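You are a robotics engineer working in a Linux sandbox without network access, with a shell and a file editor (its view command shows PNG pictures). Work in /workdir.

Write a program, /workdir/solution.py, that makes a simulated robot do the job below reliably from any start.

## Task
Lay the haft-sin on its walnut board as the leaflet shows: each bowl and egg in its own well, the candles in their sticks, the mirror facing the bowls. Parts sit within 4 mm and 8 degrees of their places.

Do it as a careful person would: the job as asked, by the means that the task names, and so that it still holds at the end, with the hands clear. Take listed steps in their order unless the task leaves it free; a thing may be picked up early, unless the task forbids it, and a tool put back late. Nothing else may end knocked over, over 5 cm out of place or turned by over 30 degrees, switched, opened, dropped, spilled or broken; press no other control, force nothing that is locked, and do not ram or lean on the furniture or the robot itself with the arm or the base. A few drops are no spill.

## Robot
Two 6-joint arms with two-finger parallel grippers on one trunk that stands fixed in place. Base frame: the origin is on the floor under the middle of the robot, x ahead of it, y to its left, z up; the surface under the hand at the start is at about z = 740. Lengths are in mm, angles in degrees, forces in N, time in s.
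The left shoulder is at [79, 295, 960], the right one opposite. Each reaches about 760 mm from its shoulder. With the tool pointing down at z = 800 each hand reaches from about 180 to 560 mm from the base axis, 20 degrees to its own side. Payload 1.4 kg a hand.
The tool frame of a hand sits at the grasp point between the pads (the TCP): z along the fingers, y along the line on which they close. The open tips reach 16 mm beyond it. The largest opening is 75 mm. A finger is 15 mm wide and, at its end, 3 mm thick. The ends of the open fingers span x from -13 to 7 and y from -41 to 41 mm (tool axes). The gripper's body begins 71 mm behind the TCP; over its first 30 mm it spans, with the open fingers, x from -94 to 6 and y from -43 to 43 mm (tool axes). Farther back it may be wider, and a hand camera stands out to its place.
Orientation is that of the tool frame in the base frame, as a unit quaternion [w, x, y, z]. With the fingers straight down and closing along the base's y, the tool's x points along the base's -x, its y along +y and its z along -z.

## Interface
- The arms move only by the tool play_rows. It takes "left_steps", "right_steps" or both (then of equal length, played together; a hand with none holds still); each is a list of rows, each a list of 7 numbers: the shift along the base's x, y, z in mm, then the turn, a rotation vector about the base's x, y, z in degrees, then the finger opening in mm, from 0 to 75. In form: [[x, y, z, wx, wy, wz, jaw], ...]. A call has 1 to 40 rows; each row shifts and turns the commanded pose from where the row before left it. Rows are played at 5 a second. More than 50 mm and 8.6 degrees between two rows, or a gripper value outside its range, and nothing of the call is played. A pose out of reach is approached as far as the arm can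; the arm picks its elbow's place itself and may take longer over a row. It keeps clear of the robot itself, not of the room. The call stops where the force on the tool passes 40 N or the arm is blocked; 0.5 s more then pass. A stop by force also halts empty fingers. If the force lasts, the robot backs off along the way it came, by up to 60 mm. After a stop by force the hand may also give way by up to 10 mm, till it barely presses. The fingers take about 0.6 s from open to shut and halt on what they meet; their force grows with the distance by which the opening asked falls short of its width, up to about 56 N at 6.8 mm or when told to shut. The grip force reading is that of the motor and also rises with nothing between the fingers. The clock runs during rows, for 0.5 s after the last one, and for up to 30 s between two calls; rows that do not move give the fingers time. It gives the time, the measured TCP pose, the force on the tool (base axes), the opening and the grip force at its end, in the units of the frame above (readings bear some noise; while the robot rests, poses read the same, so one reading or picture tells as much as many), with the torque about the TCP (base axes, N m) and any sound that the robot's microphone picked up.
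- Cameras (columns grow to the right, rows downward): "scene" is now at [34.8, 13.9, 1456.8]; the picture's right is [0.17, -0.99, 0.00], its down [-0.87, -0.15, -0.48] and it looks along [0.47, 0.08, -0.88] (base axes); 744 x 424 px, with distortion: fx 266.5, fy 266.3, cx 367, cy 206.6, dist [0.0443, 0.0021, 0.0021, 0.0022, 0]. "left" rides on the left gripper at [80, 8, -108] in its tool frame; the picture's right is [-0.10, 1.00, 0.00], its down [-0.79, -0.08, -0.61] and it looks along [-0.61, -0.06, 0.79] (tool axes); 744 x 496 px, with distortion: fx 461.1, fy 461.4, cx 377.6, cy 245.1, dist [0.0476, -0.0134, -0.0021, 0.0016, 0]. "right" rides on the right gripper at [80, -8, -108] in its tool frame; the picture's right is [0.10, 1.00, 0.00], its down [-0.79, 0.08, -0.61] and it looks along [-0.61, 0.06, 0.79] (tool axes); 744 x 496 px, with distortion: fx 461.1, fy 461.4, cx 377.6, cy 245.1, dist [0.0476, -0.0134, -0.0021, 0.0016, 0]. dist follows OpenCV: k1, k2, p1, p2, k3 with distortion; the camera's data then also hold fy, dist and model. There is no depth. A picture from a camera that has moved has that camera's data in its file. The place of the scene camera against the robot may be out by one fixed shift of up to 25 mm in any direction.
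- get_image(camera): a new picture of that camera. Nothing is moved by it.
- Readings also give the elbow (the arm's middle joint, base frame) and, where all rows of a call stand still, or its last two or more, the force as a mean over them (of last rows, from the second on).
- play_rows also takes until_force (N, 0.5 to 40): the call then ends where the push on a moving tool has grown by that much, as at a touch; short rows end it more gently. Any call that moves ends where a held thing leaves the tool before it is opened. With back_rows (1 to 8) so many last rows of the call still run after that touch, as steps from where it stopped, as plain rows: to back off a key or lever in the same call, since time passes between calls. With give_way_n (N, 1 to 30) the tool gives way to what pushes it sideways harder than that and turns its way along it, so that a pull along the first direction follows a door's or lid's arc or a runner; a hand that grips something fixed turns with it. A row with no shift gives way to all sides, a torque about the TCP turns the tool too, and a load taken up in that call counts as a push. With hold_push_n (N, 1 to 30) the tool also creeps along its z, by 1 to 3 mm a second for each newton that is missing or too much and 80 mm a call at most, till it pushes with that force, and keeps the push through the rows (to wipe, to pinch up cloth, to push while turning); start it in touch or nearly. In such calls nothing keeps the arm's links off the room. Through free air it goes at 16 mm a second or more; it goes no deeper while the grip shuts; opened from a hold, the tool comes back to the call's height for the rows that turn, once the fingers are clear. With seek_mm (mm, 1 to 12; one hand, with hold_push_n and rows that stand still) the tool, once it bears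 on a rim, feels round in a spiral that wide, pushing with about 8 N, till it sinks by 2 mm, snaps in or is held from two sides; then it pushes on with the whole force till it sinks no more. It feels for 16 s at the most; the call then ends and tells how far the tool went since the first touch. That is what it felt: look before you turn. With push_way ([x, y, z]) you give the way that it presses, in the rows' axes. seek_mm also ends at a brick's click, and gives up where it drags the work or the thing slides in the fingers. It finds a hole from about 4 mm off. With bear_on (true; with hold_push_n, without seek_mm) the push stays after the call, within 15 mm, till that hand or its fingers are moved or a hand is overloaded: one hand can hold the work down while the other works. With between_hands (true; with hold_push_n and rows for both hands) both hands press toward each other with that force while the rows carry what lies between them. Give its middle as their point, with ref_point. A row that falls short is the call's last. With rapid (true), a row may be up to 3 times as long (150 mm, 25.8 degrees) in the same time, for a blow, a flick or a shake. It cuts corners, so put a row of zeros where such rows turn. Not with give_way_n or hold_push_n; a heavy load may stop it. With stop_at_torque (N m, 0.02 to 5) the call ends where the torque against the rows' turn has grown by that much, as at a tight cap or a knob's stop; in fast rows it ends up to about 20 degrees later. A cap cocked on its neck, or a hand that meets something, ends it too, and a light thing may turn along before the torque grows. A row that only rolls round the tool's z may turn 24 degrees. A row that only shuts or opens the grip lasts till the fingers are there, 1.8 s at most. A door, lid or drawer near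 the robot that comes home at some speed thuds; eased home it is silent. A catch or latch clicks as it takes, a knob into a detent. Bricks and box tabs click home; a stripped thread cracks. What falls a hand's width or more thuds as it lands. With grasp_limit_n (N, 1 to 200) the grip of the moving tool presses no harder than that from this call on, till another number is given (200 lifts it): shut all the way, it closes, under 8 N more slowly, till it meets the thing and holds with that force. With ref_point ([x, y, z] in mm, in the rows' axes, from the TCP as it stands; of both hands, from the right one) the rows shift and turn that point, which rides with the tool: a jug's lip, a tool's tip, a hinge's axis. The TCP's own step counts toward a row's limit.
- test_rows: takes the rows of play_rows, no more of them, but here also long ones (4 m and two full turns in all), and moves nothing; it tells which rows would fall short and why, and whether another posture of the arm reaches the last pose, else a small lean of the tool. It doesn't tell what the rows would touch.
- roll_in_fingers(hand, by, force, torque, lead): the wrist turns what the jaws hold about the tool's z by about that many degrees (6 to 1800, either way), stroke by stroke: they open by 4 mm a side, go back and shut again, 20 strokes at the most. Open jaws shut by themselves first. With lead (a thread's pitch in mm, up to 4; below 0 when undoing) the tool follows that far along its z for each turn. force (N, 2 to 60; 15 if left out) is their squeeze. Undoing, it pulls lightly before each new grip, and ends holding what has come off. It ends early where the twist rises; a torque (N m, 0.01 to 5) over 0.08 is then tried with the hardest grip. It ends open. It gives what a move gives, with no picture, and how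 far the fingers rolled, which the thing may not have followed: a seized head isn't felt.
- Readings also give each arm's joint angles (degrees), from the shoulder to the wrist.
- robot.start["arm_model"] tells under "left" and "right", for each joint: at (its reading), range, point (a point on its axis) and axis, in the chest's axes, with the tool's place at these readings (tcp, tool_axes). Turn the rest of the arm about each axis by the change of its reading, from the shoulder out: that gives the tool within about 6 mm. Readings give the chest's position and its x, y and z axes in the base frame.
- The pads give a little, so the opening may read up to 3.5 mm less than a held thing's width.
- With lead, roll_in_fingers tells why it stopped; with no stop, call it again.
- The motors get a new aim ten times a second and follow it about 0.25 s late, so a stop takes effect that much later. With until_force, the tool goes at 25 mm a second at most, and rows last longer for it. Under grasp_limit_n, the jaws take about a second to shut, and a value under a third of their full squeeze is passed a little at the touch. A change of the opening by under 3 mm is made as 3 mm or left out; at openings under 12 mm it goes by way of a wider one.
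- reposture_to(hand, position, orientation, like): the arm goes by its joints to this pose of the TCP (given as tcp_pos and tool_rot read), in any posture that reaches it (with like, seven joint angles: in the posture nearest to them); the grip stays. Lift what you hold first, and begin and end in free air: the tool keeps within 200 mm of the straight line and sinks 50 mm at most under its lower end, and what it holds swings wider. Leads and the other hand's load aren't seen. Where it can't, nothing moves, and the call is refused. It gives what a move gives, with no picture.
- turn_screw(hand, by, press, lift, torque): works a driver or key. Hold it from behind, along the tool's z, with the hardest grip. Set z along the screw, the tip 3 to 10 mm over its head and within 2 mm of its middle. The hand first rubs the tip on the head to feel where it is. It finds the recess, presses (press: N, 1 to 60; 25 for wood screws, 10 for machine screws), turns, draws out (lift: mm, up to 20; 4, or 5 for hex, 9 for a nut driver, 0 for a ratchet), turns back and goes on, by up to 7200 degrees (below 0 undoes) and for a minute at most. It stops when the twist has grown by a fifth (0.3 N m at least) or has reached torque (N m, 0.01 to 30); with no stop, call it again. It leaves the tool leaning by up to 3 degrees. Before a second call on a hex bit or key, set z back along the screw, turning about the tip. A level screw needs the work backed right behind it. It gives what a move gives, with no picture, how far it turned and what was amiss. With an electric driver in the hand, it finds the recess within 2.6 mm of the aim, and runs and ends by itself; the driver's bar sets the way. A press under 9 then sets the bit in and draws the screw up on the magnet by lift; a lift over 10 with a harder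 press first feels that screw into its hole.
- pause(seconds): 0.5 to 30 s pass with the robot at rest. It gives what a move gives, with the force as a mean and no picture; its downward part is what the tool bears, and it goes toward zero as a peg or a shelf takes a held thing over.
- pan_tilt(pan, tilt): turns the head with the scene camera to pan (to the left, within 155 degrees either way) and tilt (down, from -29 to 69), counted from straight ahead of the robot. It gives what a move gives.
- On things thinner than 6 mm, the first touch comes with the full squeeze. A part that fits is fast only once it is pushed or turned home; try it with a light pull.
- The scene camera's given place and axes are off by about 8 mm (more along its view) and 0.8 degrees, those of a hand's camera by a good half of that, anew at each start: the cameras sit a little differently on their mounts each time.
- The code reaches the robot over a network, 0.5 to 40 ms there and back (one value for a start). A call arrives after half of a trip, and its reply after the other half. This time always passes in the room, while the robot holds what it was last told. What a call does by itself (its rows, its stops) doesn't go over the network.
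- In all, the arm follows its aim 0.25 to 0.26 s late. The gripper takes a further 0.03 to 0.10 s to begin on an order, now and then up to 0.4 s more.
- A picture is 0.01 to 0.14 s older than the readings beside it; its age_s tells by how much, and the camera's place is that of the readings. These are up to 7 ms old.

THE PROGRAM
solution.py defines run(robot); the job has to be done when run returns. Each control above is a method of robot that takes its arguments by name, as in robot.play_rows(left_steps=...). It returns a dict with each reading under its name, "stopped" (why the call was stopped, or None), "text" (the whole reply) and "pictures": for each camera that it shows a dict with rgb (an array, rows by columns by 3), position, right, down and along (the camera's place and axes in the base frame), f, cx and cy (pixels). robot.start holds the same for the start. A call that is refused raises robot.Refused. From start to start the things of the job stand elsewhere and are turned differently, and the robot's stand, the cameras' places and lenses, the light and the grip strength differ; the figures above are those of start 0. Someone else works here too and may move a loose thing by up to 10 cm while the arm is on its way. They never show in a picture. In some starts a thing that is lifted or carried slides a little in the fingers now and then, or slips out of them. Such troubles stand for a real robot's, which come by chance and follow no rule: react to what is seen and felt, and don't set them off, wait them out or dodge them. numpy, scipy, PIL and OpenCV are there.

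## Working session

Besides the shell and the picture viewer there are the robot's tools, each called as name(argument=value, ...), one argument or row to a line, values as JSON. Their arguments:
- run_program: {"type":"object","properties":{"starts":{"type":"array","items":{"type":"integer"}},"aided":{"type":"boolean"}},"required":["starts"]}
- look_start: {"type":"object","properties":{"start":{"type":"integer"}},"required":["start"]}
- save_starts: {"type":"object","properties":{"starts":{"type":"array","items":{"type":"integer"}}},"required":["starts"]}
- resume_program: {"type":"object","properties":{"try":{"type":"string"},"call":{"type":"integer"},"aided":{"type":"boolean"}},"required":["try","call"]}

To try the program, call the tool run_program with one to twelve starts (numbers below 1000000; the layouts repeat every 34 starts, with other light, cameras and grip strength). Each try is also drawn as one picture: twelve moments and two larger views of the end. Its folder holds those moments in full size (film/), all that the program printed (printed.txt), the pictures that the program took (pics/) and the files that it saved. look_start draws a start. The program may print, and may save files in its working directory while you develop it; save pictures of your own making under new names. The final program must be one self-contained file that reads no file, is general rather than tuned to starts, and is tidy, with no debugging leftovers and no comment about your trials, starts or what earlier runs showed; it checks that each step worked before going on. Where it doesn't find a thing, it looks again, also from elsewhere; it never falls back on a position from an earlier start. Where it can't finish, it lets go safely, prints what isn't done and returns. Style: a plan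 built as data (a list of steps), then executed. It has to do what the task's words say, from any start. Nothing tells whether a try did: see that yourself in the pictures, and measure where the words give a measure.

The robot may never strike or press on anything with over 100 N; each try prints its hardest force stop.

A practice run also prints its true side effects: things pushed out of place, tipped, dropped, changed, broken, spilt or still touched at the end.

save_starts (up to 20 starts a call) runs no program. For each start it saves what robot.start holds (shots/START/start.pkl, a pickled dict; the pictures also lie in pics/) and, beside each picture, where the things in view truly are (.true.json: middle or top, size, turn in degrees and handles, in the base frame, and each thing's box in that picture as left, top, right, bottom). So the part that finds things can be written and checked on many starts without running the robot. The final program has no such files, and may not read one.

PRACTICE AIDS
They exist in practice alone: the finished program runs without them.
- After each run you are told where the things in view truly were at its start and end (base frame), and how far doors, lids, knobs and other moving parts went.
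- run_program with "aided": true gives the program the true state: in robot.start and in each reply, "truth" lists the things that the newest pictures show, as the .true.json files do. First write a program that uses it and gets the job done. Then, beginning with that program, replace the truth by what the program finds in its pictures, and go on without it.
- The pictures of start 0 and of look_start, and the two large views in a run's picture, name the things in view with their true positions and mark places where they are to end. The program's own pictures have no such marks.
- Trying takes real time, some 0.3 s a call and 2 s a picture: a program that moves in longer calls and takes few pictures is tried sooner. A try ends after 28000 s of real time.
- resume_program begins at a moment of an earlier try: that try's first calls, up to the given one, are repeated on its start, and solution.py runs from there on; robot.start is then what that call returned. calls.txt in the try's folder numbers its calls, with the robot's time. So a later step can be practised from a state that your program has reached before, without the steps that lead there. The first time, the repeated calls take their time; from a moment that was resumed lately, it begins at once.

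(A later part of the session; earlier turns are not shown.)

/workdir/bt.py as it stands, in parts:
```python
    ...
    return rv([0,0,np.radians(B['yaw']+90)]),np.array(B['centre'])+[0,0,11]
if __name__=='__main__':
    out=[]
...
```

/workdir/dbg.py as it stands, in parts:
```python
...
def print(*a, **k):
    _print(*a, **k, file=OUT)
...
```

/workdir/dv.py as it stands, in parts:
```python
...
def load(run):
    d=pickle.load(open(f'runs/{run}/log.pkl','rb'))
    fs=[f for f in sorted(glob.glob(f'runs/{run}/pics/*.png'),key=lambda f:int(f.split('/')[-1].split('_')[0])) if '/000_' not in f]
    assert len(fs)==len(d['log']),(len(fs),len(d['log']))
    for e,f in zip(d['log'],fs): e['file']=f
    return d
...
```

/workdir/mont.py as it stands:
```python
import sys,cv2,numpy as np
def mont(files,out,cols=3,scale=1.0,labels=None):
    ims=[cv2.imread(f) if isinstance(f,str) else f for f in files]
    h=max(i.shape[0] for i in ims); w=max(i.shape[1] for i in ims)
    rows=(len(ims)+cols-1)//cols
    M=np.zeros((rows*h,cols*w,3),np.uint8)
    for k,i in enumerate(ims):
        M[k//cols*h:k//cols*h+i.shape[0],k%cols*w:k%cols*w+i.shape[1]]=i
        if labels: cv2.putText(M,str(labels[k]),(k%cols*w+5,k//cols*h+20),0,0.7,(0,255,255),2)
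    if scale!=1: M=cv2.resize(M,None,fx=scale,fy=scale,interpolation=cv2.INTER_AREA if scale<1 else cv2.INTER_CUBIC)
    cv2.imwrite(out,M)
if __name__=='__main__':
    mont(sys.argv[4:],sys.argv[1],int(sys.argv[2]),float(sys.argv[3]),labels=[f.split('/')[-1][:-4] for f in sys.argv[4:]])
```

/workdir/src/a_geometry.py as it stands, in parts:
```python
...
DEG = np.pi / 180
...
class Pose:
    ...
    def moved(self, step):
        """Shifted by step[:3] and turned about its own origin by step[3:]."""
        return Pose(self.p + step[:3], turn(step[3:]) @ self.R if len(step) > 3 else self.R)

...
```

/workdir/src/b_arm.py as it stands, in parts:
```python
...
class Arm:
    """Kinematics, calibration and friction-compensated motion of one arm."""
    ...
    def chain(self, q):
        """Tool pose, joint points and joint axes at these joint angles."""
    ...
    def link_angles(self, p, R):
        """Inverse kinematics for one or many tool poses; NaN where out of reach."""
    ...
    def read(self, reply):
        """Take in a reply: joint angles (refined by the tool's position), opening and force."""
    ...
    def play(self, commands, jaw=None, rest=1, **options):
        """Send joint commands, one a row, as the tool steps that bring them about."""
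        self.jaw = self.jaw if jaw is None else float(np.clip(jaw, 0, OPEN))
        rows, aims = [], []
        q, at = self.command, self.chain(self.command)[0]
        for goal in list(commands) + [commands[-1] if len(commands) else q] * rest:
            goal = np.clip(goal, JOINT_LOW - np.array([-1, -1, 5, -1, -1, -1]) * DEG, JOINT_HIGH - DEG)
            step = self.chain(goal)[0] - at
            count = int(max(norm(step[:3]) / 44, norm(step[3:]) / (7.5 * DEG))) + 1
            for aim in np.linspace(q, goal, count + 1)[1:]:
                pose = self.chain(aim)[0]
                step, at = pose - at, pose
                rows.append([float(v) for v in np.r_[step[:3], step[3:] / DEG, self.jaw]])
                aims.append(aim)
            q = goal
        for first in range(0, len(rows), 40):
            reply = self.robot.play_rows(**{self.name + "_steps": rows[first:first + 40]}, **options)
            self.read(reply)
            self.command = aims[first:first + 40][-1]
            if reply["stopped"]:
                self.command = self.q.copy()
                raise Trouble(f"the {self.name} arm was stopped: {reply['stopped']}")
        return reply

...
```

```bash
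cd /workdir; cat src/e_fit.py src/f_table.py src/h_plan.py
```

```text
# ---------------------------------------------------------------- fitting shapes to pictures

def outline(view, shape, pose, others):
    """The shape's contour where the picture can show it: points (own frame), pixels and normals."""
    points, tangents = shape.contour(pose.local(view.pose.p))
    uv, normal = view.edge_marks(view.pose.inv() @ pose, points, tangents, 0 * tangents)
    chosen = np.nonzero(view.inside(uv))[0]
    chosen = chosen[np.unique(np.round(uv[chosen] / 2.5), axis=0, return_index=True)[1]]
    chosen = chosen[~view.hides(pose(points[chosen]), others)]
    return points[chosen], uv[chosen], normal[chosen]


def slide(view, uv, normal, reach):
    """The shift within `reach` pixels at which a contour lies best on edges, and how well (0 to 1)."""
    maps, score = view.edge_maps, 0
    ways = np.round(np.arctan2(normal[:, 1], normal[:, 0]) / np.pi * len(maps)).astype(int) % len(maps)
    for way, (u, v) in zip(ways, np.round(uv).astype(int) + MARGIN):
        score = score + maps[way, v - reach:v + reach + 1, u - reach:u + reach + 1]
    shifts = square(reach)
    score = score.ravel() / len(uv) * (1 - 0.1 * (shifts ** 2).sum(1) / reach ** 2)
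    return shifts[score.argmax()], score.max()


def snap(view, uv, normal, reach):
    """Offsets of the nearest clear edges along the normals, and their strength."""
    offsets = np.arange(-reach - 3, reach + 3.1, 0.5)
    slope = gaussian_filter1d(view.profiles(view.colours, uv, normal, offsets), 1.4, axis=1, order=1)
    response = 2 * norm(slope, axis=-1)[:, 5:-5]
    offsets = offsets[5:-5]
    crest = np.pad((response[:, 1:-1] >= response[:, :-2]) & (response[:, 1:-1] >= response[:, 2:]), ((0, 0), (1, 1)))
    merit = crest * np.tanh(response / 14) * np.exp(-0.7 * (offsets / reach) ** 2)
    near = np.abs(offsets - offsets[merit.argmax(1)][:, None]) < 0.6
    return peaks(np.where(near, response, 0) * (merit.max(1) > 0)[:, None], offsets)


def fit_shape(views, shape, prior, prior_cov, others, reach=8, start=None):
    """Fit a shape's pose to pictures, searching `reach` pixels in the first; gives the pose and the share of edges found."""
    pose, share, view = start or prior, 0.0, views[0]
    points, uv, normal = outline(view, shape, pose, others)
    if len(points) < 15:
        return pose, share
    if reach:
        found = (uv + slide(view, uv, normal, reach)[0])[::4]
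        pose, _ = adjust(pose, lambda p: (view.project(p(points[::4])) - found).ravel(), prior, prior_cov, 3.0, 5.0)
    for reach in (4, 2.5, 2):
        matches, count = [], 0
        for view in views:
            points, uv, normal = outline(view, shape, pose, others)
            if len(points):
                shift, strength = snap(view, uv, normal, reach)
                good, count = strength > 4, count + len(points)
                matches.append((view, points[good], (uv + normal * shift[:, None])[good], normal[good]))
        if sum(len(match[1]) for match in matches) < 10:
            return pose, 0.0

        def misses(p):
            return np.concatenate([((v.project(p(x)) - found) * n).sum(1) for v, x, found, n in matches])

        pose, _ = adjust(pose, misses, prior, prior_cov, 1.5, 0.7)
        share = (np.abs(misses(pose)) < 1.1).sum() / count
    return pose, share


def standing(shift, yaw=0.01, tilt=0.01, height=0.3):
    """Covariance of a thing that stands on a known level."""
    return np.diag(np.array([shift, shift, height, tilt * DEG, tilt * DEG, yaw * DEG]) ** 2)


def gripped(tool, pose, shift, angle):
    """Covariance of a held part that may have slid and swung between the pads by so many mm and degrees."""
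    carry = np.kron(np.eye(2), tool.R)
    carry[:3, 3:] = -skew(pose.p - tool.p) @ tool.R
    return carry @ np.diag(np.array([shift, 0.6, shift, 0.7 * DEG, angle * DEG, 0.7 * DEG]) ** 2) @ carry.T


# ---------------------------------------------------------------- what stands where

class Part:
    """A thing of the set, or a holder, with its pose and the seat that it is in."""

    def __init__(self, kind, pose):
        self.kind, self.shape, self.pose, self.seat = kind, SHAPES[kind], pose, None


class Seat:
    """A place for a part: `offset` from the board or from another part, `depth` under the rim."""

    def __init__(self, name, base, offset, depth):
        self.name, self.base, self.offset, self.depth = name, base, offset, depth

    @property
    def pose(self):
        pose = self.base.pose @ self.offset
        return Pose.upright(pose.p, pose.yaw)


class Table:
    """The board and the things round it, as obstacles and as covers in pictures."""

    def __init__(self, pose):
        self.pose, self.parts, self.holders = pose, [], []

    def things(self, *ignored):
        return [thing for thing in self.parts + self.holders if thing not in ignored]

    def obstacles(self, *ignored):
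        return np.vstack([np.zeros((0, 3))] + [thing.pose(thing.shape.skin) for thing in self.things(*ignored)])

    def headroom(self, points):
        """Least distance of points from the trays, the board, the leaflet behind it and the robot's platform."""
        x, y, z = self.pose.local(points).T
        board = np.maximum.reduce([np.abs(x) - BOARD_HALF[0], np.abs(y) - BOARD_HALF[1], z])
        leaflet = np.maximum.reduce([240 - x, np.abs(y) - 260, z - 260])
        platform = np.maximum(points[:, 0] - 170, points[:, 2] - 900)
        return min(board.min(), leaflet.min(), platform.min(), points[:, 2].min() - TRAY_Z - 4)

    def clearance(self, tool, opening, obstacles, tips=True):
        """Least distance (up to 40 mm) of the hand from everything; `tips` false lets the fingertips near the ground."""
        local = tool.local(obstacles)
        local = local[(np.abs(local - [-20, 0, -94]) < [165, 110, 150]).all(1)]
        folded = np.c_[local[:, 0], np.abs(local[:, 1]) - opening / 2, local[:, 2]]
        fingers = FINGER_POINTS[FINGER_POINTS[:, 2] < (20 if tips else 0)] + [0, opening / 2, 0]
        return min([piece.distance(local).min(initial=40) for piece in HAND]
                   + [piece.distance(folded).min(initial=40) for piece in FINGER]
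                   + [self.headroom(tool(np.r_[HAND_POINTS, fingers, fingers * [1, -1, 1]]))])

    def load_clearance(self, shape, pose, obstacles):
        local = pose.local(obstacles)
        local = local[norm(local[:, :2], axis=1) < shape.radius + 40]
        return min(shape.envelope.distance(local).min(initial=40), self.headroom(pose(shape.envelope.points)))


# ---------------------------------------------------------------- choosing arms and grips

# A grip: the width between the pads, its height on the part, how far toward the fingertips it lies,
# and the headings that it allows, counted from the part's own (None for a round part).
Grip = namedtuple("Grip", "width height depth headings")
GRIPS = {**{kind: [Grip(54, 28, 6, None)] for kind in BOWLS},
         "pink egg": [Grip(38, 35, 4, None)], "yellow egg": [Grip(38, 35, 4, None)],
         "stick": [Grip(26.6, 57, 4, None)], "candle": [Grip(16, 48, 3, None)],
         "foot": [Grip(49.6, 20.5, 10, (0, 180)), Grip(23.6, 20.5, 10, (90, -90))],
         "mirror": [Grip(57, 58, 2, (0,))]}
PITCHES = np.arange(-10, 66, 5) * DEG
APPROACH = 70.0
Leg = namedtuple("Leg", "cost arm grip pitch pick_heading seat place_heading")


def spare_opening(grip):
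    return min(OPEN, grip.width + 20)


def grasp_pose(part_pose, grip, pitch, heading):
    axes = tool_axes(pitch, heading)
    return Pose(part_pose([0, 0, grip.height]) - axes @ [-4.5, 0, grip.depth], axes)


def backed(tool, distance):
    return tool @ Pose((0, 0, -distance))


def stances(table, arm, part, pose, grip):
    """For each pitch, the cost and heading of the best way to have the hand round a part at this pose."""
    bearing = arm.bearing(pose.p)
    headings = bearing + np.arange(-100, 101, 10) * DEG if grip.headings is None else \
        bearing + wrap(pose.yaw + np.array(grip.headings) * DEG - bearing)
    others = table.obstacles(part)
    others = others[norm(others - pose.p, axis=1) < 330]
    everything, opening, best = np.r_[others, pose(part.shape.skin)], spare_opening(grip), []
    for pitch in PITCHES:
        tools = [grasp_pose(pose, grip, pitch, heading) for heading in headings]
        p, R = np.array([t.p for t in tools]), np.array([t.R for t in tools])
        room = np.min([arm.room(arm.solve(p + shift, R)) for shift in (0, 30 * UP, -APPROACH * R[..., 2])], axis=0)
        strain = 0.1 * np.maximum(14 - room, 0) ** 2 + ((headings - bearing) / (35 * DEG)) ** 2 \
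            + 0.5 * ((pitch - 15 * DEG) / (15 * DEG)) ** 2
        best.append((np.inf, 0.0))
        for k in np.argsort(strain):
            if room[k] < 2 or strain[k] > best[-1][0]:
                continue
            gap = min(table.clearance(backed(tools[k], s), opening, everything, False) for s in (0, 20, 45, APPROACH))
            if gap > 2:
                gap = min([gap] + [table.clearance(tools[k].raised(s), opening, others) for s in (20, 45, 75)])
            if gap > 2:
                best[-1] = min(best[-1], (strain[k] + 0.4 * max(10 - gap, 0) ** 2, headings[k]))
    return np.array(best)


def plan_leg(table, arms, part, source, seat, known):
    """The best arm and grip to take a part from a pose to a seat; `known` keeps what has been worked out."""
    def options(arm, pose, grip):
        key = (arm.name, grip, *np.round(np.r_[pose.p, pose.yaw], 2))
        if key not in known:
            known[key] = stances(table, arm, part, pose, grip)
        return known[key]

    legs = [Leg(np.inf, *[None] * 6)]
    for arm in arms:
        if min(arm.side * source.p[1], arm.side * seat.pose.p[1]) > -320:
            for grip in GRIPS[part.kind]:
                picks, places = options(arm, source, grip), options(arm, seat.pose, grip)
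                k = (picks[:, 0] + places[:, 0]).argmin()
                legs.append(Leg(picks[k, 0] + places[k, 0], arm, grip, PITCHES[k], picks[k, 1], seat, places[k, 1]))
    return min(legs, key=lambda leg: leg.cost)


def plan_route(table, arms, part, seat, stopovers):
    """The cost and first leg of the best route to a seat, directly or by way of a stopover."""
    known = {}
    leg = plan_leg(table, arms, part, part.pose, seat, known)
    best = (leg.cost, leg)
    for stopover in stopovers if leg.cost > 14 else ():
        first = plan_leg(table, arms, part, part.pose, stopover, known)
        if first.cost + 12 < best[0]:
            cost = first.cost + 12 + plan_leg(table, arms, part, stopover.pose, seat, known).cost
            best = min(best, (cost, first), key=lambda route: route[0])
    return best


def vantage(table, arm, point, distance, pitch, swing):
    """A free, reachable tool pose that shows a point above the fingertips, about at this distance, pitch and swing."""
    obstacles = table.obstacles(arm.load)
    options = [(far, p, s) for far in (1, 1.12, 0.88, 1.3) for p in range(-20, 41, 5) for s in range(-60, 61, 15)]
    for far, p, s in sorted(options, key=lambda o: (60 * (o[0] - 1)) ** 2 + o[1] ** 2 + (o[2] / 2) ** 2):
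        axes = tool_axes((pitch + p) * DEG, arm.bearing(point) + (swing + s) * DEG)
        tool = Pose(point - axes @ (arm.camera_design.p + far * distance * np.array([-0.39, 0, 0.92])), axes)
        if arm.room(arm.solve(tool.p, axes)) > 6 and table.clearance(tool, OPEN, obstacles) > 28:
            return tool
    raise Trouble("there is no place to look from")


def plan_path(table, arm, goal, opening):
    """Motor angles up, across and down to a tool pose, and the clearance at each."""
    start, obstacles, best = arm.pose(), table.obstacles(arm.load), (-np.inf, None, None)
    if arm.room(arm.solve(goal.p, goal.R)) < 0:
        raise Trouble("a pose is out of reach")
    for level in max(start.p[2], goal.p[2]) + np.arange(0, 220, 20):
        up, down = arm.climb(start, level), arm.climb(goal, level)
        up = [q for q in up if np.isfinite(q).all()] or [arm.q]
        count = int(np.abs(down[-1] - up[-1]).max() / (2 * DEG)) + 2
        path = np.r_[up, np.linspace(up[-1], down[-1], count)[1:-1], down[::-1]]
        gaps, margin = [], np.inf
        for q in path:
            tool = arm.pose(q)
            gaps.append(table.clearance(tool, opening, obstacles))
            if arm.load:
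                gaps[-1] = min(gaps[-1], table.load_clearance(arm.load.shape, tool @ arm.hold, obstacles))
            away = [(tool - end) * [1, 1, 1, 100, 100, 100] for end in (start, goal)]
            if min(norm(step) for step in away) > 8:
                margin = min(margin, gaps[-1] / min(20, 3 + 0.3 * min(norm(np.delete(step, 2)) for step in away)))
                if margin < best[0]:
                    break
        if margin > best[0]:
            best = (margin, path[1:], np.array(gaps[1:]))
        if margin >= 1:
            break
    if best[0] < 0.3:
        raise Trouble("there is no free way")
    return best[1:]
```

```bash
cd /workdir; cat src/i_job.py dbg.py dv.py build.sh
```

```text
# ---------------------------------------------------------------- looking and moving

# Views of the board for calibration: board point (y toward the arm's side), distance, pitch, swing.
BOARD_VIEWS = [((-40, 0), 430, 0, 0), ((30, -60), 310, 25, -20), ((-60, 90), 280, 0, 25),
               ((-20, 20), 280, 38, 10), ((50, 60), 310, 15, -45), ((-20, 0), 215, 20, 0)]
# Views of the tray on the arm's side, in the same terms.
TRAY_VIEWS = [((-70, 300), 370, 0, 0), ((60, 270), 350, 15, 15), ((50, 370), 350, 15, -20)]
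GRIP_FORCE = 35
TIGHT = np.array([1, 1, 0.3, 30, 30, 45])


class Job:
    def __init__(self, robot):
        self.robot = robot
        self.arms = [Arm(robot, "left"), Arm(robot, "right")]
        self.table, self.busy = None, None

    def park(self, arm):
        goal = Pose([230, 500 * arm.side, 990], tool_axes(10 * DEG, 45 * DEG * arm.side))
        if self.table:
            self.travel(arm, goal, OPEN)
        else:
            arm.follow(np.linspace(arm.q, arm.solve(goal.p, goal.R), 10)[1:], 45, OPEN)
        self.busy = None

    def travel(self, arm, goal, jaw=None):
        """Go to a tool pose round the obstacles, once the other arm is out of the way."""
        if self.busy not in (arm, None):
            self.park(self.busy)
        self.busy = arm
        opening = arm.load_width if arm.load else max(arm.width, jaw or 0)
        path, gaps = plan_path(self.table, arm, goal, opening)
        arm.follow(path, np.clip(1.2 * gaps, 10, 45), jaw)

    def picture(self, arm):
        arm.drift = Pose()
        picture = self.robot.get_image(camera=arm.name)["pictures"][arm.name]
        if arm.load:
            arm.load.pose = arm.pose() @ arm.hold
        return View(picture, arm.camera(arm.q, arm.lean)[0], finger_frames(arm.camera_mount.inv(), arm.width))

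    def look(self, arm, tag=None):
        """A picture from a hand; where it shows the board, the arm's calibration is corrected by it."""
        view, board = self.picture(arm), self.table.pose
        slope = arm.camera(arm.q, arm.lean)[1]
        axes = np.kron(np.eye(2), board.R)
        cov = axes.T @ (slope @ arm.cal_cov @ slope.T + spread(0.45, 0.12)) @ axes
        hidden, prior = view.cover(self.table.things(), 5), board.inv() @ view.pose
        if not arm.sightings:
            found, match = search_board(view, board.p, 120, hidden)
            print("search", arm.name, match, (found - board)[[0, 1, 5]])  # dbg
            prior, cov = found.inv() @ view.pose, spread(25, 5)
        seen = None
        for reaches in ((), (14,)) if len(arm.sightings) > 5 else ((50, 14),):
            seen = seen or track_board(view, prior, 2 * cov, hidden, reaches)
        view.predicted = view.pose  # dbg
        if seen:
            view.pose = board @ seen[0]
            own_cov = axes @ np.linalg.inv(seen[1] + np.linalg.inv(spread(30, 5))) @ axes.T
            arm.sightings.append((arm.q, arm.lean, view.pose, own_cov))
            calibrate(arm)
            arm.drift = view.pose @ arm.camera(arm.q, arm.lean)[0].inv()
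            if arm.load:
                arm.load.pose = arm.pose() @ arm.hold
        view.on_board = bool(seen)
        record(self, arm, view, tag, seen)  # dbg
        return view

    def look_at(self, arm, point, distance, pitch, swing):
        self.travel(arm, vantage(self.table, arm, point, distance, pitch, swing), None if arm.load else OPEN)
        return self.look(arm, "at")

    def prepare(self):
        """Find the board, calibrate both arms on it, and find the parts."""
        for arm in self.arms:
            self.park(arm)
        picture = self.robot.get_image(camera="scene")["pictures"]["scene"]
        view = View(picture, stated_pose(picture))
        record(self, None, view, "scene", None)  # dbg
        pose, match = search_board(view, [450, 0], 300, view.cover([], 0))
        print("board", pose.p, pose.yaw / DEG, match)  # dbg
        self.table = Table(pose)
        views = []
        for arm in self.arms:
            for (x, y), distance, pitch, swing in BOARD_VIEWS + TRAY_VIEWS:
                views.append(self.look_at(arm, pose([x, y * arm.side, 0]), distance, pitch, swing * arm.side))
        survey(self, views)

    def refit(self, view, part, shift, reach):
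        """Measure a standing part anew; false if it isn't about where it was."""
        yaw = 0.01 if GRIPS[part.kind][0].headings is None else shift
        pose, share = fit_shape([view], part.shape, part.pose, standing(shift, yaw), self.table.things(part), reach)
        note("refit", part.kind, pose - part.pose, share)  # dbg
        if share < 0.4:
            return False
        for holder in self.table.holders:
            if norm(holder.pose.p - part.pose.p) < 5:
                holder.pose = pose
        part.pose = pose
        return True

    def measure_hold(self, arm, view):
        part, tool = arm.load, arm.pose()
        pose, share = fit_shape([view], part.shape, part.pose, gripped(tool, part.pose, 2, 3), self.table.things(part), 10)
        note("hold", part.kind, np.kron(np.eye(2), tool.R.T) @ (pose - part.pose), share)  # dbg
        part.pose, arm.hold = pose, tool.inv() @ pose

    def pick(self, part, leg):
        arm, grip = leg.arm, leg.grip
        offset = leg.pick_heading - part.pose.yaw
        for _ in range(3):
            goal = grasp_pose(part.pose, grip, leg.pitch, part.pose.yaw + offset)
            self.travel(arm, backed(goal, APPROACH), spare_opening(grip))
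            if not self.refit(self.look(arm, "pre " + part.kind), part, 6, 30):
                raise Trouble("the part has gone")
            if norm(grasp_pose(part.pose, grip, leg.pitch, part.pose.yaw + offset).p - goal.p) < 10:
                break
        goal = grasp_pose(part.pose, grip, leg.pitch, part.pose.yaw + offset)
        arm.follow(arm.line(backed(goal, 25)) [:-1].tolist() + arm.line(backed(goal, 3), backed(goal, 25)).tolist(), 12)
        error = arm.settle(goal, np.array([1, 1, 1, 30, 30, 40 if grip.headings else 8]), 1.3)
        arm.set_jaw(0, grasp_limit_n=GRIP_FORCE)
        note("grasp", part.kind, arm.pose() - goal, error, arm.width)  # dbg
        if abs(arm.width + 1 - grip.width) > 4:
            raise Trouble("the grip missed")
        if grip.headings is None:
            part.pose = Pose.upright(part.pose.p, leg.pick_heading)
        arm.load, arm.load_width, arm.hold, part.seat = part, grip.width, arm.pose().inv() @ part.pose, None
        view, tool = self.look(arm, "grip " + part.kind), arm.pose()
        cov = standing(1.5, 1.5 if grip.headings else 0.01, 0.7, 0.5)
        pose, share = fit_shape([view], part.shape, part.pose, cov, self.table.things(part), 8)
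        note("gripped", part.kind, np.kron(np.eye(2), tool.R.T) @ (pose - part.pose), share)  # dbg
        arm.hold = tool.inv() @ pose
        arm.follow(arm.line(tool.raised(30)), 8)

    def place(self, leg):
        arm, seat, part = leg.arm, leg.seat, leg.arm.load
        turned = leg.place_heading - seat.pose.yaw + (arm.hold.inv().R[:2, 1] @ [0, 0])
        jaws = arm.hold.inv().R[:, 1]
        turned = leg.place_heading - np.arctan2(-jaws[0], jaws[1]) - seat.pose.yaw
        round_part = leg.grip.headings is None
        spin = Pose.upright((0, 0, 0), turned if round_part else np.round(turned / np.pi) * np.pi)
        weights = TIGHT * [1, 1, 1, 1, 1, 0.2 if round_part else 1]
        self.travel(arm, (seat.pose @ spin).raised(seat.depth + 12) @ arm.hold.inv())
        for attempt in range(6):
            view = self.look(arm, "hover " + seat.name)
            self.measure_hold(arm, view)
            if seat.base is not self.table:
                self.refit(view, seat.base, 1.0, 6)
            goal = seat.pose @ spin
            for height in (6, 3):
                now = arm.pose() @ arm.hold
                if now.p[2] - goal.p[2] - seat.depth > height + 1:
                    arm.nudge(arm.correction(goal.raised(seat.depth + height) - now, now.p, weights + [0, 0, 0.7, 0, 0, 0]))
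            arm.settle(goal.raised(seat.depth + 2), weights, 0.75, arm.hold, 6)
            note("aimed", seat.name, arm.pose() @ arm.hold - goal, arm.strain())  # dbg
            for k in range(14):
                now = arm.pose() @ arm.hold
                height = now.p[2] - goal.p[2]
                if height < -0.5 or arm.strain() > 10:
                    break
                miss = (goal - now) * (k == 0) * 0.7
                miss[2] = -4
                arm.nudge(arm.correction(miss, now.p, weights + [0, 0, 0.7, 0, 0, 0]), 0)
                note("  down", "", arm.pose() @ arm.hold - goal, arm.strain(), *arm.force)  # dbg
            if height < max(seat.depth - 4, 3):
                break
            self.look(arm, "stuck " + seat.name)  # dbg
            arm.follow(arm.line(arm.pose().raised(7)), 4)
        self.measure_hold(arm, self.look(arm, "seated " + seat.name))
        arm.set_jaw(min(OPEN, leg.grip.width + 16))
        part.pose, part.seat, arm.load = goal, seat, None
        arm.follow(arm.line(backed(arm.pose(), APPROACH)), 12)
        view = self.look(arm, "left " + seat.name)
        self.refit(view, part, 1.5, 10)

    def seat_for(self, step):
        name, kind, base, offset, depth = step
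        base = self.table if base is None else next(p for p in self.table.parts if p.seat and p.seat.name == base)
        return Seat(name, base, Pose(offset), depth)

    def stopovers(self, part, seat):
        if part.kind == "mirror":
            return []
        if part.kind == "candle":
            taken = [p.seat.base for p in self.table.parts if p.seat] + [seat.base]
            return [Seat("stopover", p, Pose((0, 0, 50)), 18) for p in self.table.parts if p.kind == "stick" and p not in taken]
        spots = [Seat("stopover", self.table, Pose((x, y, 0)), 0) for x in (-38, -72) for y in (0, 80, -80)]
        obstacles = self.table.obstacles(part)
        return [s for s in spots if self.table.load_clearance(part.shape, s.pose.raised(10), obstacles) > 8]

    def carry_out(self, step):
        seat = self.seat_for(step)
        for _ in range(3):
            loose = [p for p in self.table.parts if p.kind == step[1] and (p.seat is None or p.seat.name == "stopover")]
            routes = [(*plan_route(self.table, self.arms, p, seat, self.stopovers(p, seat)), p) for p in loose]
            cost, leg, part = min(routes, key=lambda route: route[0])
            print("==", seat.name, leg.arm.name, round(leg.pitch / DEG), round(leg.pick_heading / DEG), leg.seat.name, round(leg.place_heading / DEG), round(cost))  # dbg
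            self.pick(part, leg)
            self.place(leg)
            if leg.seat is seat:
                return


# ---------------------------------------------------------------- the plan

def in_well(name, kind=None):
    return name, kind or name, None, (*WELLS[name], -8), 8


# The leaflet's steps: the place's name, the kind of part, what it stands in (None: the board), where, and how deep.
PLAN = [in_well("left stick", "stick"), in_well("right stick", "stick"), ("foot", "foot", None, (81.5, 0, -8), 8),
        ("left candle", "candle", "left stick", (0, 0, 50), 18), ("right candle", "candle", "right stick", (0, 0, 50), 18),
        ("mirror", "mirror", "foot", (0, 0, 7), 16.5),
        in_well("apple"), in_well("sprouts"), in_well("samanu"), in_well("pink egg"), in_well("yellow egg"),
        in_well("garlic"), in_well("sumac"), in_well("coins"), in_well("senjed")]


def run(robot):
    job = Job(robot)
    job.prepare()
    for step in PLAN:
        job.carry_out(step)
    job.park(job.busy)


import pickle, traceback, time
np.set_printoptions(precision=1, suppress=True, linewidth=200)
LOG = []
STATE = {}
OUT = open('log.txt', 'w', buffering=1)
_print = print
def print(*a, **k):
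    _print(*a, **k, file=OUT)
KIND = {'garlic bowl': 'garlic', 'sumac bowl': 'sumac', 'coin bowl': 'coins', 'oleaster bowl': 'senjed', 'apple bowl': 'apple', 'sprout bowl': 'sprouts', 'pudding bowl': 'samanu', 'pink painted egg ornament': 'pink egg', 'yellow painted egg ornament': 'yellow egg', 'brass candlestick': 'stick', 'red candle': 'candle', 'brass mirror foot': 'foot', 'arched mirror': 'mirror'}
def note(what, name, d=None, *more):
    print(what, name, *([] if d is None else [d[:3], d[3:] / DEG]), *[round(float(m), 2) if not isinstance(m, str) else m for m in more])
def record(job, arm, view, tag, seen):
    pic = STATE['reply']['pictures'][arm.name if arm else 'scene']
    P = lambda p: (p.p, p.R)
    LOG.append(dict(cam=arm.name if arm else 'scene', tag=tag, pic={k: x for k, x in pic.items() if k != 'rgb'}, p=view.pose.p, R=view.pose.R, fingers=[P(f) for f in view.fingers],
        truth=STATE['reply'].get('truth'), tracked=bool(seen), board=job.table and P(job.table.pose), things=job.table and [(t.kind, *P(t.pose)) for t in job.table.things()],
        load=arm and arm.load and job.table.things().index(arm.load), tool=arm and P(arm.pose()), q=arm and arm.q, lean=arm and arm.lean, width=arm and arm.width, call=STATE['calls']))
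    if arm: note(f'#{len(LOG)-1} c{STATE["calls"]}', tag, *([view.pose - view.predicted, seen[2]] if seen else []))
class Spy:
    def __init__(s, robot): s.r = robot; STATE['calls'] = 0; STATE['play'] = []
    def __getattr__(s, n):
        f = getattr(s.r, n)
        if n in ('start', 'Refused') or not callable(f): return f
        def g(**k):
            STATE['calls'] += 1; r = f(**k)
            if n == 'get_image': STATE['reply'] = r
            else:
                STATE['time'] = r.get('time_s')
                STATE['play'].append((STATE['calls'], n, k, {a: b for a, b in r.items() if a not in ('pictures', 'truth')}))
                if r.get('stopped'): print('STOPPED', STATE['calls'], r['stopped'])
                for key in r:
                    if 'sound' in key and r[key]: print('SOUND', STATE['calls'], r[key])
            return r
        return g
if 'survey' not in globals():
    def survey(job, views):
        T = []
        for e in LOG:
            for t in e['truth']:
                if not any(u['name'] == t['name'] and norm(np.subtract(u['centre'], t['centre'])) < 3 for u in T): T.append(t)
        B = [t for t in T if 'board' in t['name']][0]
        to = job.table.pose @ Pose.upright(np.array(B['centre']) + [0, 0, 11], (B['yaw'] + 90) * DEG).inv()
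        for t in T:
            if t['name'] in KIND:
                k = KIND[t['name']]; pose = to @ Pose.upright([*t['centre'][:2], 744], (t['yaw'] + 90) * DEG)
                job.table.parts.append(Part(k, pose))
                if k in ('candle', 'mirror'): job.table.holders.append(Part(k + ' holder', pose))
_run = run
def run(robot):
    try: _run(Spy(robot))
    except Exception: print(traceback.format_exc())
    finally:
        pickle.dump(dict(log=LOG, play=STATE['play']), open('log.pkl', 'wb')); print('calls', STATE['calls'], 'pics', len(LOG), 'time', STATE.get('time'), 'cpu', round(time.process_time()))
import sys,glob,pickle,json,os
from mont import mont
exec(''.join(open(f).read() for f in sorted(glob.glob('/workdir/src/*.py'))))
np.set_printoptions(precision=2,suppress=True,linewidth=200)
def load(run):
    d=pickle.load(open(f'runs/{run}/log.pkl','rb'))
    fs=[f for f in sorted(glob.glob(f'runs/{run}/pics/*.png'),key=lambda f:int(f.split('/')[-1].split('_')[0])) if '/000_' not in f]
    assert len(fs)==len(d['log']),(len(fs),len(d['log']))
    for e,f in zip(d['log'],fs): e['file']=f
    return d
def view(e): return View(dict(e['pic'],rgb=cv2.imread(e['file'])[:,:,::-1].copy()),Pose(e["p"],e["R"]),[Pose(*f) for f in e.get("fingers",())])
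def rect(v,c,half,z0,z1,s=8,side=None,step=10,up=UP):
    c=np.array(c,float)
    if side is None: side=unit(np.cross(c-v.pose.p,UP))
    a,b=np.meshgrid(np.arange(-half*s,half*s)/s,z1-np.arange((z1-z0)*s)/s)
    uv=v.project(c+a[...,None]*side+b[...,None]*up).astype(np.float32)
    im=cv2.remap(v.rgb[:,:,::-1],uv,None,cv2.INTER_CUBIC).copy();o=im.copy()
    for x in range(-half//step*step,half,step): cv2.line(o,((x+half)*s,0),((x+half)*s,9999),(0,255,0));cv2.putText(im,str(x),((x+half)*s,12),0,.45,(0,0,255),1)
    for z in range(z0//step*step,z1,step): cv2.line(o,(0,(z1-z)*s),(9999,(z1-z)*s),(0,255,0));cv2.putText(im,str(z),(0,(z1-z)*s),0,.45,(0,0,255),1)
    return cv2.addWeighted(im,.65,o,.35,0)
def truth(d,n,k=0):
    t=[t for t in d['truth'] if n in t['name']][k];return np.array([*t['centre'][:2],744.])
def arms(d,s):
    class Rb: start=pickle.load(open(f'shots/{s}/start.pkl','rb'))
    A={h:Arm(Rb,h) for h in('left','right')}
    for h,a in A.items(): a.cal=d['cal'][h];a.camera_design=Pose(*d['design'][h])
    return A
KIND={'garlic bowl':'garlic','sumac bowl':'sumac','coin bowl':'coins','oleaster bowl':'senjed','apple bowl':'apple','sprout bowl':'sprouts','pudding bowl':'samanu','pink painted egg ornament':'pink egg','yellow painted egg ornament':'yellow egg','brass candlestick':'stick','red candle':'candle','brass mirror foot':'foot','arched mirror':'mirror'}
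def tpose(t):
    k=KIND[t['name']];return Pose.upright([*t['centre'][:2],t['foot_top_z'][0]],(t['yaw']+90)*DEG if k in('foot','mirror') else 0)
def things(e): return [Part(k,Pose(p,R)) for k,p,R in e['things'] or ()]
def dots(im,uv,col,r=1.):
    for u in uv:
        if np.abs(u).max()<5000: cv2.circle(im,(int(u[0]*16),int(u[1]*16)),int(16*r),col,-1,cv2.LINE_AA,4)
def crop(v,shape,pose,others=(),S=460,col=(0,255,0),pad=8):
    _,uv,n=outline(v,shape,pose,others);al=v.project(pose(shape.points));c=(al.min(0)+al.max(0))/2;h=(al.max(0)-al.min(0)).max()/2+pad;k=S/2/h
    im=cv2.warpAffine(v.rgb[:,:,::-1],np.array([[k,0,S/2-c[0]*k],[0,k,S/2-c[1]*k]]),(S,S),flags=cv2.INTER_CUBIC).copy()
    dots(im,(uv-c)*k+S/2,col);return im
def over(e,k=1.25,rows=400,T=None,flip=False):
    v=view(e);im=cv2.resize(v.rgb[:rows,:,::-1],None,fx=k,fy=k,interpolation=cv2.INTER_CUBIC).copy();T=T or things(e);o=(k-1)/2
    if e['board']:
        uv=v.project(Pose(*e['board'])(MARKS[0]));dots(im,uv[v.at(v.cover(T,0),uv)==0]*k+o,(255,255,0),.8)
    for t in T: dots(im,outline(v,t.shape,t.pose,[u for u in T if u is not t])[1]*k+o,(0,255,0),.7)
    return im
def show(run,idx,cols=2,k=1.25,rows=400):
    L=load(run)['log'];mont([over(L[i],k,rows) for i in idx],'v/m.png',cols,1,[f"{i} {L[i]['tag']}" for i in idx])
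#!/bin/bash
# usage: build.sh file...   (concatenates the sources into solution.py)
cd /workdir; cat "$@" > solution.py; python3 -m py_compile solution.py && wc -l solution.py
```

```bash
cd /workdir; ls runs runs/008_start0; cat runs/008_start0/log.txt 2>/dev/null | head -80; head -c 3000 runs/008_start0/printed.txt
```

```text
runs:
002_start1
004_start0
005_start1
006_start0
006_start33
006_start8
007_start33
008_start0
008_start2
008_start33

runs/008_start0:
calls.txt
film
film.png
log.pkl
pics
printed.txt
solution.py
board [441. 108. 762.] 0.0 0.658125
search left 0.52479327 [-27. -39.   0.]
#1 c5 at [31.3 14.9  0.1] [3.3 0.7 0.9] 373.0
#2 c7 at [ 2.6 -5.   3. ] [-0.   0.3 -0.2] 225.0
#3 c9 at [ 4.4 -3.2  0.9] [-0.1  0.   0.1] 374.0
#4 c11 at [ 0.7  1.6 -1.3] [-0.   0.2 -0.2] 392.0
#5 c13 at [ 0.3 -0.1 -0.2] [-0.2  0.3  0.1] 377.0
#6 c15 at [-0.3  0.2  0.1] [-0.   0.1 -0. ] 303.0
#7 c17 at [ 0.4  0.6 -0.3] [ 0.2 -0.  -0. ] 136.0
#8 c19 at [-0.7 -0.2 -0.3] [-0.   0.1 -0. ] 34.0
#9 c21 at [-0.3  0.1  0.1] [-0.  -0.   0.1] 50.0
search right 0.35501537 [-28.4 -41.   -0. ]
#10 c24 at [ 6.7 17.1  4.9] [ 1.2 -3.8  1.1] 296.0
#11 c26 at [ 3.6 -4.8 -1.9] [-0.2 -0.  -0.1] 242.0
#12 c28 at [-0.1  3.5 -0.1] [-0.1 -0.7 -0.1] 353.0
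#13 c30 at [-1.9 -3.2 -1.4] [-0.  -0.1  0. ] 400.0
#14 c32 at [ 0.4 -0.4 -0.6] [ 0.   0.3 -0.1] 367.0
#15 c34 at [-1.1  1.1  1.2] [ 0.  -0.1  0.3] 308.0
#16 c36 at [-1.1  0.7 -0.2] [ 0.1 -0.1  0.1] 294.0
#17 c38 at [-1.3 -0.6 -0.1] [-0.   0.1 -0.1] 108.0
#18 c40 at [-0.4  0.2 -0.1] [-0.   0.1 -0. ] 165.0
== left stick left 20 -49 left stick -10 0
#19 c44 pre stick
refit stick [ 1.5 -2.3  0.1] [-0. -0. -0.] 0.63
grasp stick [ -9.2  12.3 -19.4] [1.7 1.3 0.1] 9.21 25.5
#20 c53 grip stick
gripped stick [-1.2  0.9 -1.4] [ 0.1 -0.4 -0. ] 0.77
#21 c56 hover left stick [-0.8  0.3 -0.1] [-0. -0.  0.] 39.0
hold stick [-2.3 -1.2  0.3] [ 1.2 -0.2 -0.2] 0.67
aimed left stick [-0.1  0.6 10.4] [ 0.2 -0.  -0.1] 1.34
  down  [-0.8  0.6  5.7] [0.2 0.3 0. ] 1.26 -0.6 -0.2 -0.4
  down  [-0.7  0.6  2.7] [0.2 0.4 0. ] 2.38 0.0 0.3 3.5
  down  [1.7 0.  2.3] [ 0.1 -0.1  0. ] 4.84 -0.4 -0.4 6.6
  down  [1.7 0.  1.9] [ 0.1 -0.2  0. ] 8.36 -0.7 -0.4 10.1
  down  [1.7 0.  1.4] [ 0.1 -0.2  0. ] 11.83 -2.1 0.5 11.7
#22 c66 seated left stick [-0.9 -0.2  0.9] [-0.  -0.1  0.1] 39.0
hold stick [-1.9 -0.2  3.3] [-0.   1.8  0.1] 0.78
#23 c70 left left stick [-0.6  0.1 -1.3] [-0.   0.2 -0. ] 49.0
refit stick [ 1.7 -0.3 -0.1] [-0. -0.  0.] 0.6
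== right stick right 15 4 right stick 33 0
#24 c73 pre stick
refit stick [ 1.9 -0.6 -0.3] [-0. -0.  0.] 0.69
grasp stick [-0.  -0.2  0.2] [-0.   0.  -0.2] 0.29 26.7
#25 c80 grip stick
gripped stick [-1.9  0.2  0. ] [-0.2 -0.8  0.1] 0.72
STOPPED 81 stopped in row 5 (right hand): the held thing left the tool; the commanded pose is now the measured one
Traceback (most recent call last):
  File "solution.py", line 1290, in run
    try: _run(Spy(robot))
         ~~~~^^^^^^^^^^^^
  File "solution.py", line 1241, in run
    job.carry_out(step)
    ~~~~~~~~~~~~~^^^^^^
  File "solution.py", line 1217, in carry_out
    self.pick(part, leg)
    ~~~~~~~~~^^^^^^^^^^^
  File "solution.py", line 1152, in pick
    arm.follow(arm.line(tool.raised(30)), 8)
    ~~~~~~~~~~^^^^^^^^^^^^^^^^^^^^^^^^^^^^^^
  File "solution.py", line 287, in follow
    reply = self.play(commands, jaw, rest)
  File "solution.py", line 265, in play
    raise Trouble(f"the {self.name} arm was stopped: {reply['stopped']}")
<run_path>.Trouble: the right arm was stopped: stopped in row 5 (r
```

View /workdir/start0/pics/000_scene.png

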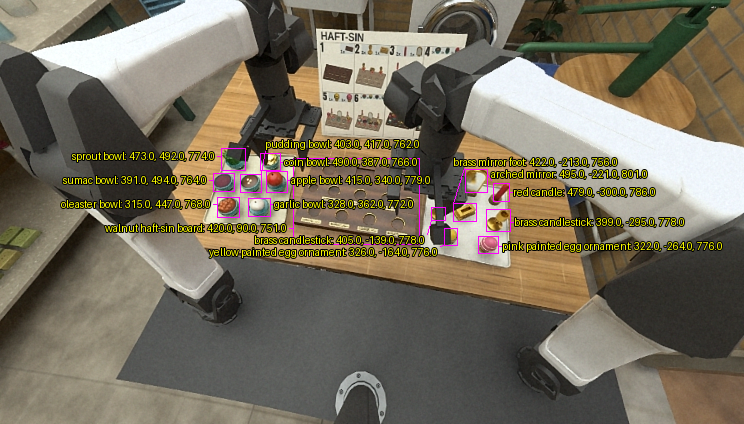

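```bash
cd /workdir; cat > sv.py <<'EOF'
from dv import *
def replay(run,s):
    d=pickle.load(open(f'runs/{run}/log.pkl','rb'))
    class Rb: start=pickle.load(open(f'shots/{s%34}/start.pkl','rb'))
    if 'start' in d: Rb.start=d['start']
    A={h:Arm(Rb,h) for h in('left','right')}
    cmd={h:a.chain(a.q)[0] for h,a in A.items()}
    out=[]
    for c,n,k,r in d['play']:
        if n!='play_rows': continue
        for h,a in A.items():
            if h+'_steps' in k:
                qs=[]
                for row in k[h+'_steps']:
                    cmd[h]=cmd[h].moved(np.r_[row[:3],np.array(row[3:6])*DEG]); qs.append(a.link_angles(cmd[h].p,cmd[h].R))
                b=a.q;a.read(r)
                if r['stopped']: cmd[h]=a.chain(a.q)[0]
                out.append(dict(c=c,h=h,cmd=np.array(qs),before=b,q=a.q,force=a.force,r=r,k=k,arm=a))
    return out
if __name__=='__main__':
    run=sys.argv[1];s=int(run.split('start')[1])
    for e in replay(run,s):
        if int(sys.argv[2])<=e['c']<=int(sys.argv[3]):
            print(e['c'],e['h'][0],len(e['cmd']),'q',(e['q']/DEG).round(0),'moved',(e['q']-e['before'])/DEG,'ahead',(e['cmd'][-1]-e['q'])/DEG,e['force'])
EOF
python3 sv.py 008_start0 40 80
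```

```text
41 r 17 q [-54.  -0. 101.  71.  87.  -8.] moved [-49.52  -6.13  -1.32  10.52   5.91  19.59] ahead [-0.69 -1.05  0.37  1.38  0.67  0.55] [ 2.1 -2.   0.4]
42 l 40 q [53. 52. 54. 51. 89.  4.] moved [106.24  61.5  -54.55 -16.45   1.38  12.6 ] ahead [ 0.26  0.43  1.78 -1.84  0.67  0.42] [ 2.  -0.3  1.3]
43 l 1 q [53. 52. 54. 50. 89.  4.] moved [-0.03 -0.02  0.34 -0.34  0.01  0.1 ] ahead [ 0.29  0.45  1.44 -1.49  0.66  0.32] [ 1.59 -1.36  1.45]
45 l 7 q [53. 62. 49. 45. 89.  3.] moved [-0.28  9.32 -5.04 -5.26 -0.21 -0.4 ] ahead [-0.34  1.81 -1.81 -1.13 -0.92 -0.83] [-4.6  7.4  0.1]
46 l 2 q [53. 62. 50. 44. 89.  3.] moved [-0.02  0.23  0.82 -0.74  0.   -0.  ] ahead [-0.59  1.86  0.23 -1.35 -0.74 -0.92] [ 1.2 -1.5  1.5]
47 l 3 q [53. 61. 49. 44. 89.  3.] moved [-0.15 -0.51 -1.51 -0.71  0.01 -0.1 ] ahead [-0.6  -1.62 -0.1  -1.16 -0.79 -0.92] [-1.6  0.4 -1.2]
48 l 5 q [53. 62. 50. 44. 89.  3.] moved [ 0.04  0.49  1.4   0.4  -0.11 -0.1 ] ahead [-0.51  1.79 -0.15  1.3  -0.52 -0.64] [-1.3 -2.   1.2]
49 l 3 q [53. 61. 50. 43. 89.  3.] moved [-0.05 -0.38  0.22 -1.09  0.09  0.1 ] ahead [-0.49 -1.47 -1.27 -0.2  -1.06  0.62] [ 4.4 -6.2 -0.5]
50 l 2 q [53. 61. 52. 42. 89.  3.] moved [ 0.05 -0.05  1.94 -0.48 -0.29  0.1 ] ahead [-0.45  1.8  -2.95  2.21 -0.84  0.57] [ 2.1 -2.4 -0.1]
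51 l 2 q [53. 61. 55. 42. 89.  3.] moved [ 0.11  0.08  2.28 -0.22  0.2   0.  ] ahead [-0.24  0.13 -2.61  0.56 -0.45  0.17] [ 2.  -1.3  0.3]
52 l 3 q [53. 61. 55. 42. 89.  3.] moved [ 0.02 -0.03  0.05 -0.14 -0.01  0.  ] ahead [-0.26  0.16 -2.66  0.7  -0.44  0.17] [ 2.02 -2.82 -0.06]
54 l 5 q [53. 61. 52. 48. 89.  3.] moved [ 0.06 -0.53 -2.85  5.82  0.01 -0.1 ] ahead [-0.11 -3.   -1.37  0.57 -0.03  0.05] [-0.1 -1.5 -3.3]
55 l 18 q [13. 34. 99. 27. 89.  2.] moved [-40.25 -27.13  47.68 -20.91   0.68  -1.29] ahead [-0.42  0.92  0.79 -1.74  0.42 -0.72] [-0.2  0.3  0.9]
57 l 2 q [ 13.  34. 100.  26.  90.   2.] moved [ 0.47  0.61  0.68 -1.22  0.31 -0.  ] ahead [ 0.48  1.2   0.65 -1.96  1.06 -0.78] [ 0.1 -0.2 -0.1]
58 l 2 q [ 13.  35. 101.  24.  90.   2.] moved [ 0.38  0.11  0.5  -1.2   0.61  0.2 ] ahead [ 0.34  1.28  0.37 -1.69  0.91  0.44] [1.4 0.7 0.7]
59 l 2 q [ 13.  34. 101.  24.  90.   2.] moved [-0.36 -0.05  0.11 -0.37 -0.01  0.1 ] ahead [-0.17  1.38  0.32 -1.56  1.05  0.64] [1.2 0.1 0.4]
60 l 2 q [ 13.  34. 101.  24.  91.   2.] moved [-0.   -0.03  0.12  0.03  0.3   0.1 ] ahead [-0.36  1.47  0.26 -1.28  0.87  0.72] [ 0.2 -1.1  1. ]
61 l 2 q [ 13.  35. 101.  24.  90.   2.] moved [-0.04  0.72 -0.02 -0.32 -0.32  0.11] ahead [-0.24  1.17  0.65 -1.81 -0.71  0.73] [-0.6 -0.2 -0.4]
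62 l 2 q [ 13.  36. 101.  23.  90.   2.] moved [-0.    0.43  0.04 -0.38  0.   -0.  ] ahead [-0.19  1.15  0.97 -2.26 -0.57  0.58] [0.  0.3 3.5]
63 l 2 q [ 13.  36. 101.  23.  90.   2.] moved [-0.    0.03  0.19 -0.82  0.04 -0.01] ahead [-0.15  1.53  1.15 -2.28 -0.49  0.48] [-0.4 -0.4  6.6]
64 l 2 q [ 13.  36. 101.  22.  90.   2.] moved [ 0.01  0.04  0.05 -0.11 -0.    0.  ] ahead [-0.13  1.91  1.45 -3.01 -0.39  0.38] [-0.7 -0.4 10.1]
65 l 2 q [ 13.  36. 101.  22.  90.   2.] moved [ 0.02  0.06  0.03 -0.1  -0.01  0.  ] ahead [-0.13  2.27  1.78 -3.75 -0.3   0.3 ] [-2.1  0.5 11.7]
67 l 2 q [ 13.  35. 101.  23.  90.   2.] moved [-0.01 -0.23 -0.    0.21  0.1  -0.1 ] ahead [-0.03  0.44  0.33 -0.55 -0.2   0.19] [-2.7 -0.1  5.6]
68 l 3 q [ 13.  35. 101.  23.  90.   2.] moved [ 0.   -0.01  0.01  0.01 -0.    0.  ] ahead [-0.03  0.44  0.32 -0.56 -0.19  0.19] [-0.26 -0.21  1.41]
69 l 8 q [ 13.  25. 101.  33.  91.   2.] moved [  0.39 -10.68  -0.52  10.87   0.1    0.3 ] ahead [ 0.43 -1.63 -0.61  1.04  0.9   0.76] [ 0.5 -0.1 -1.1]
71 l 25 q [-53.  -9. 108.  67.  87.  -9.] moved [-66.74 -33.32   7.01  33.63  -3.13 -11.79] ahead [-0.44 -1.29  1.13  0.9  -0.93 -0.68] [2.  2.6 2.7]
72 r 19 q [ -0.  12. 116.  39.  87.  -2.] moved [ 54.08  11.83  14.77 -31.64   0.01   5.8 ] ahead [-0.19  1.11  1.04 -1.34  0.64  0.2 ] [-0.3 -0.3  2.2]
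74 r 8 q [ -0.  23. 119.  26.  87.  -3.] moved [ -0.37  11.43   2.61 -13.55  -0.02  -0.4 ] ahead [-0.26  0.84  0.91 -1.1   0.81 -0.81] [ 0.  -0.5  1. ]
75 r 2 q [ -0.  23. 119.  25.  87.  -3.] moved [ 0.01  0.2  -0.02 -0.02  0.1  -0.1 ] ahead [-0.21  0.75  0.75 -1.55  0.86 -0.79] [-0.9  0.4  0.8]
76 r 2 q [ -0.  23. 118.  25.  87.  -3.] moved [ 0.08  0.02 -0.78 -0.29  0.31  0.1 ] ahead [-0.25  0.59 -0.43 -1.57  0.61 -0.73] [-2.4  0.6 -0.1]
77 r 2 q [ -0.  23. 118.  25.  87.  -2.] moved [ 0.   -0.01  0.64  0.14 -0.2   0.2 ] ahead [-0.41  1.02  0.73  1.27 -0.84  0.37] [-0.5  0.2  0.8]
78 r 2 q [ -0.  23. 118.  25.  87.  -2.] moved [-0.02 -0.   -0.03 -0.02  0.01 -0.  ] ahead [-0.1   0.21  0.25  0.37 -0.26  0.12] [-1.4  0.3  0.1]
79 r 3 q [ -0.  23. 118.  25.  87.  -2.] moved [-0.06  0.    0.   -0.   -0.12  0.  ] ahead [-0.03  0.21  0.25  0.37 -0.15  0.11] [-0.99  0.12  0.67]
```

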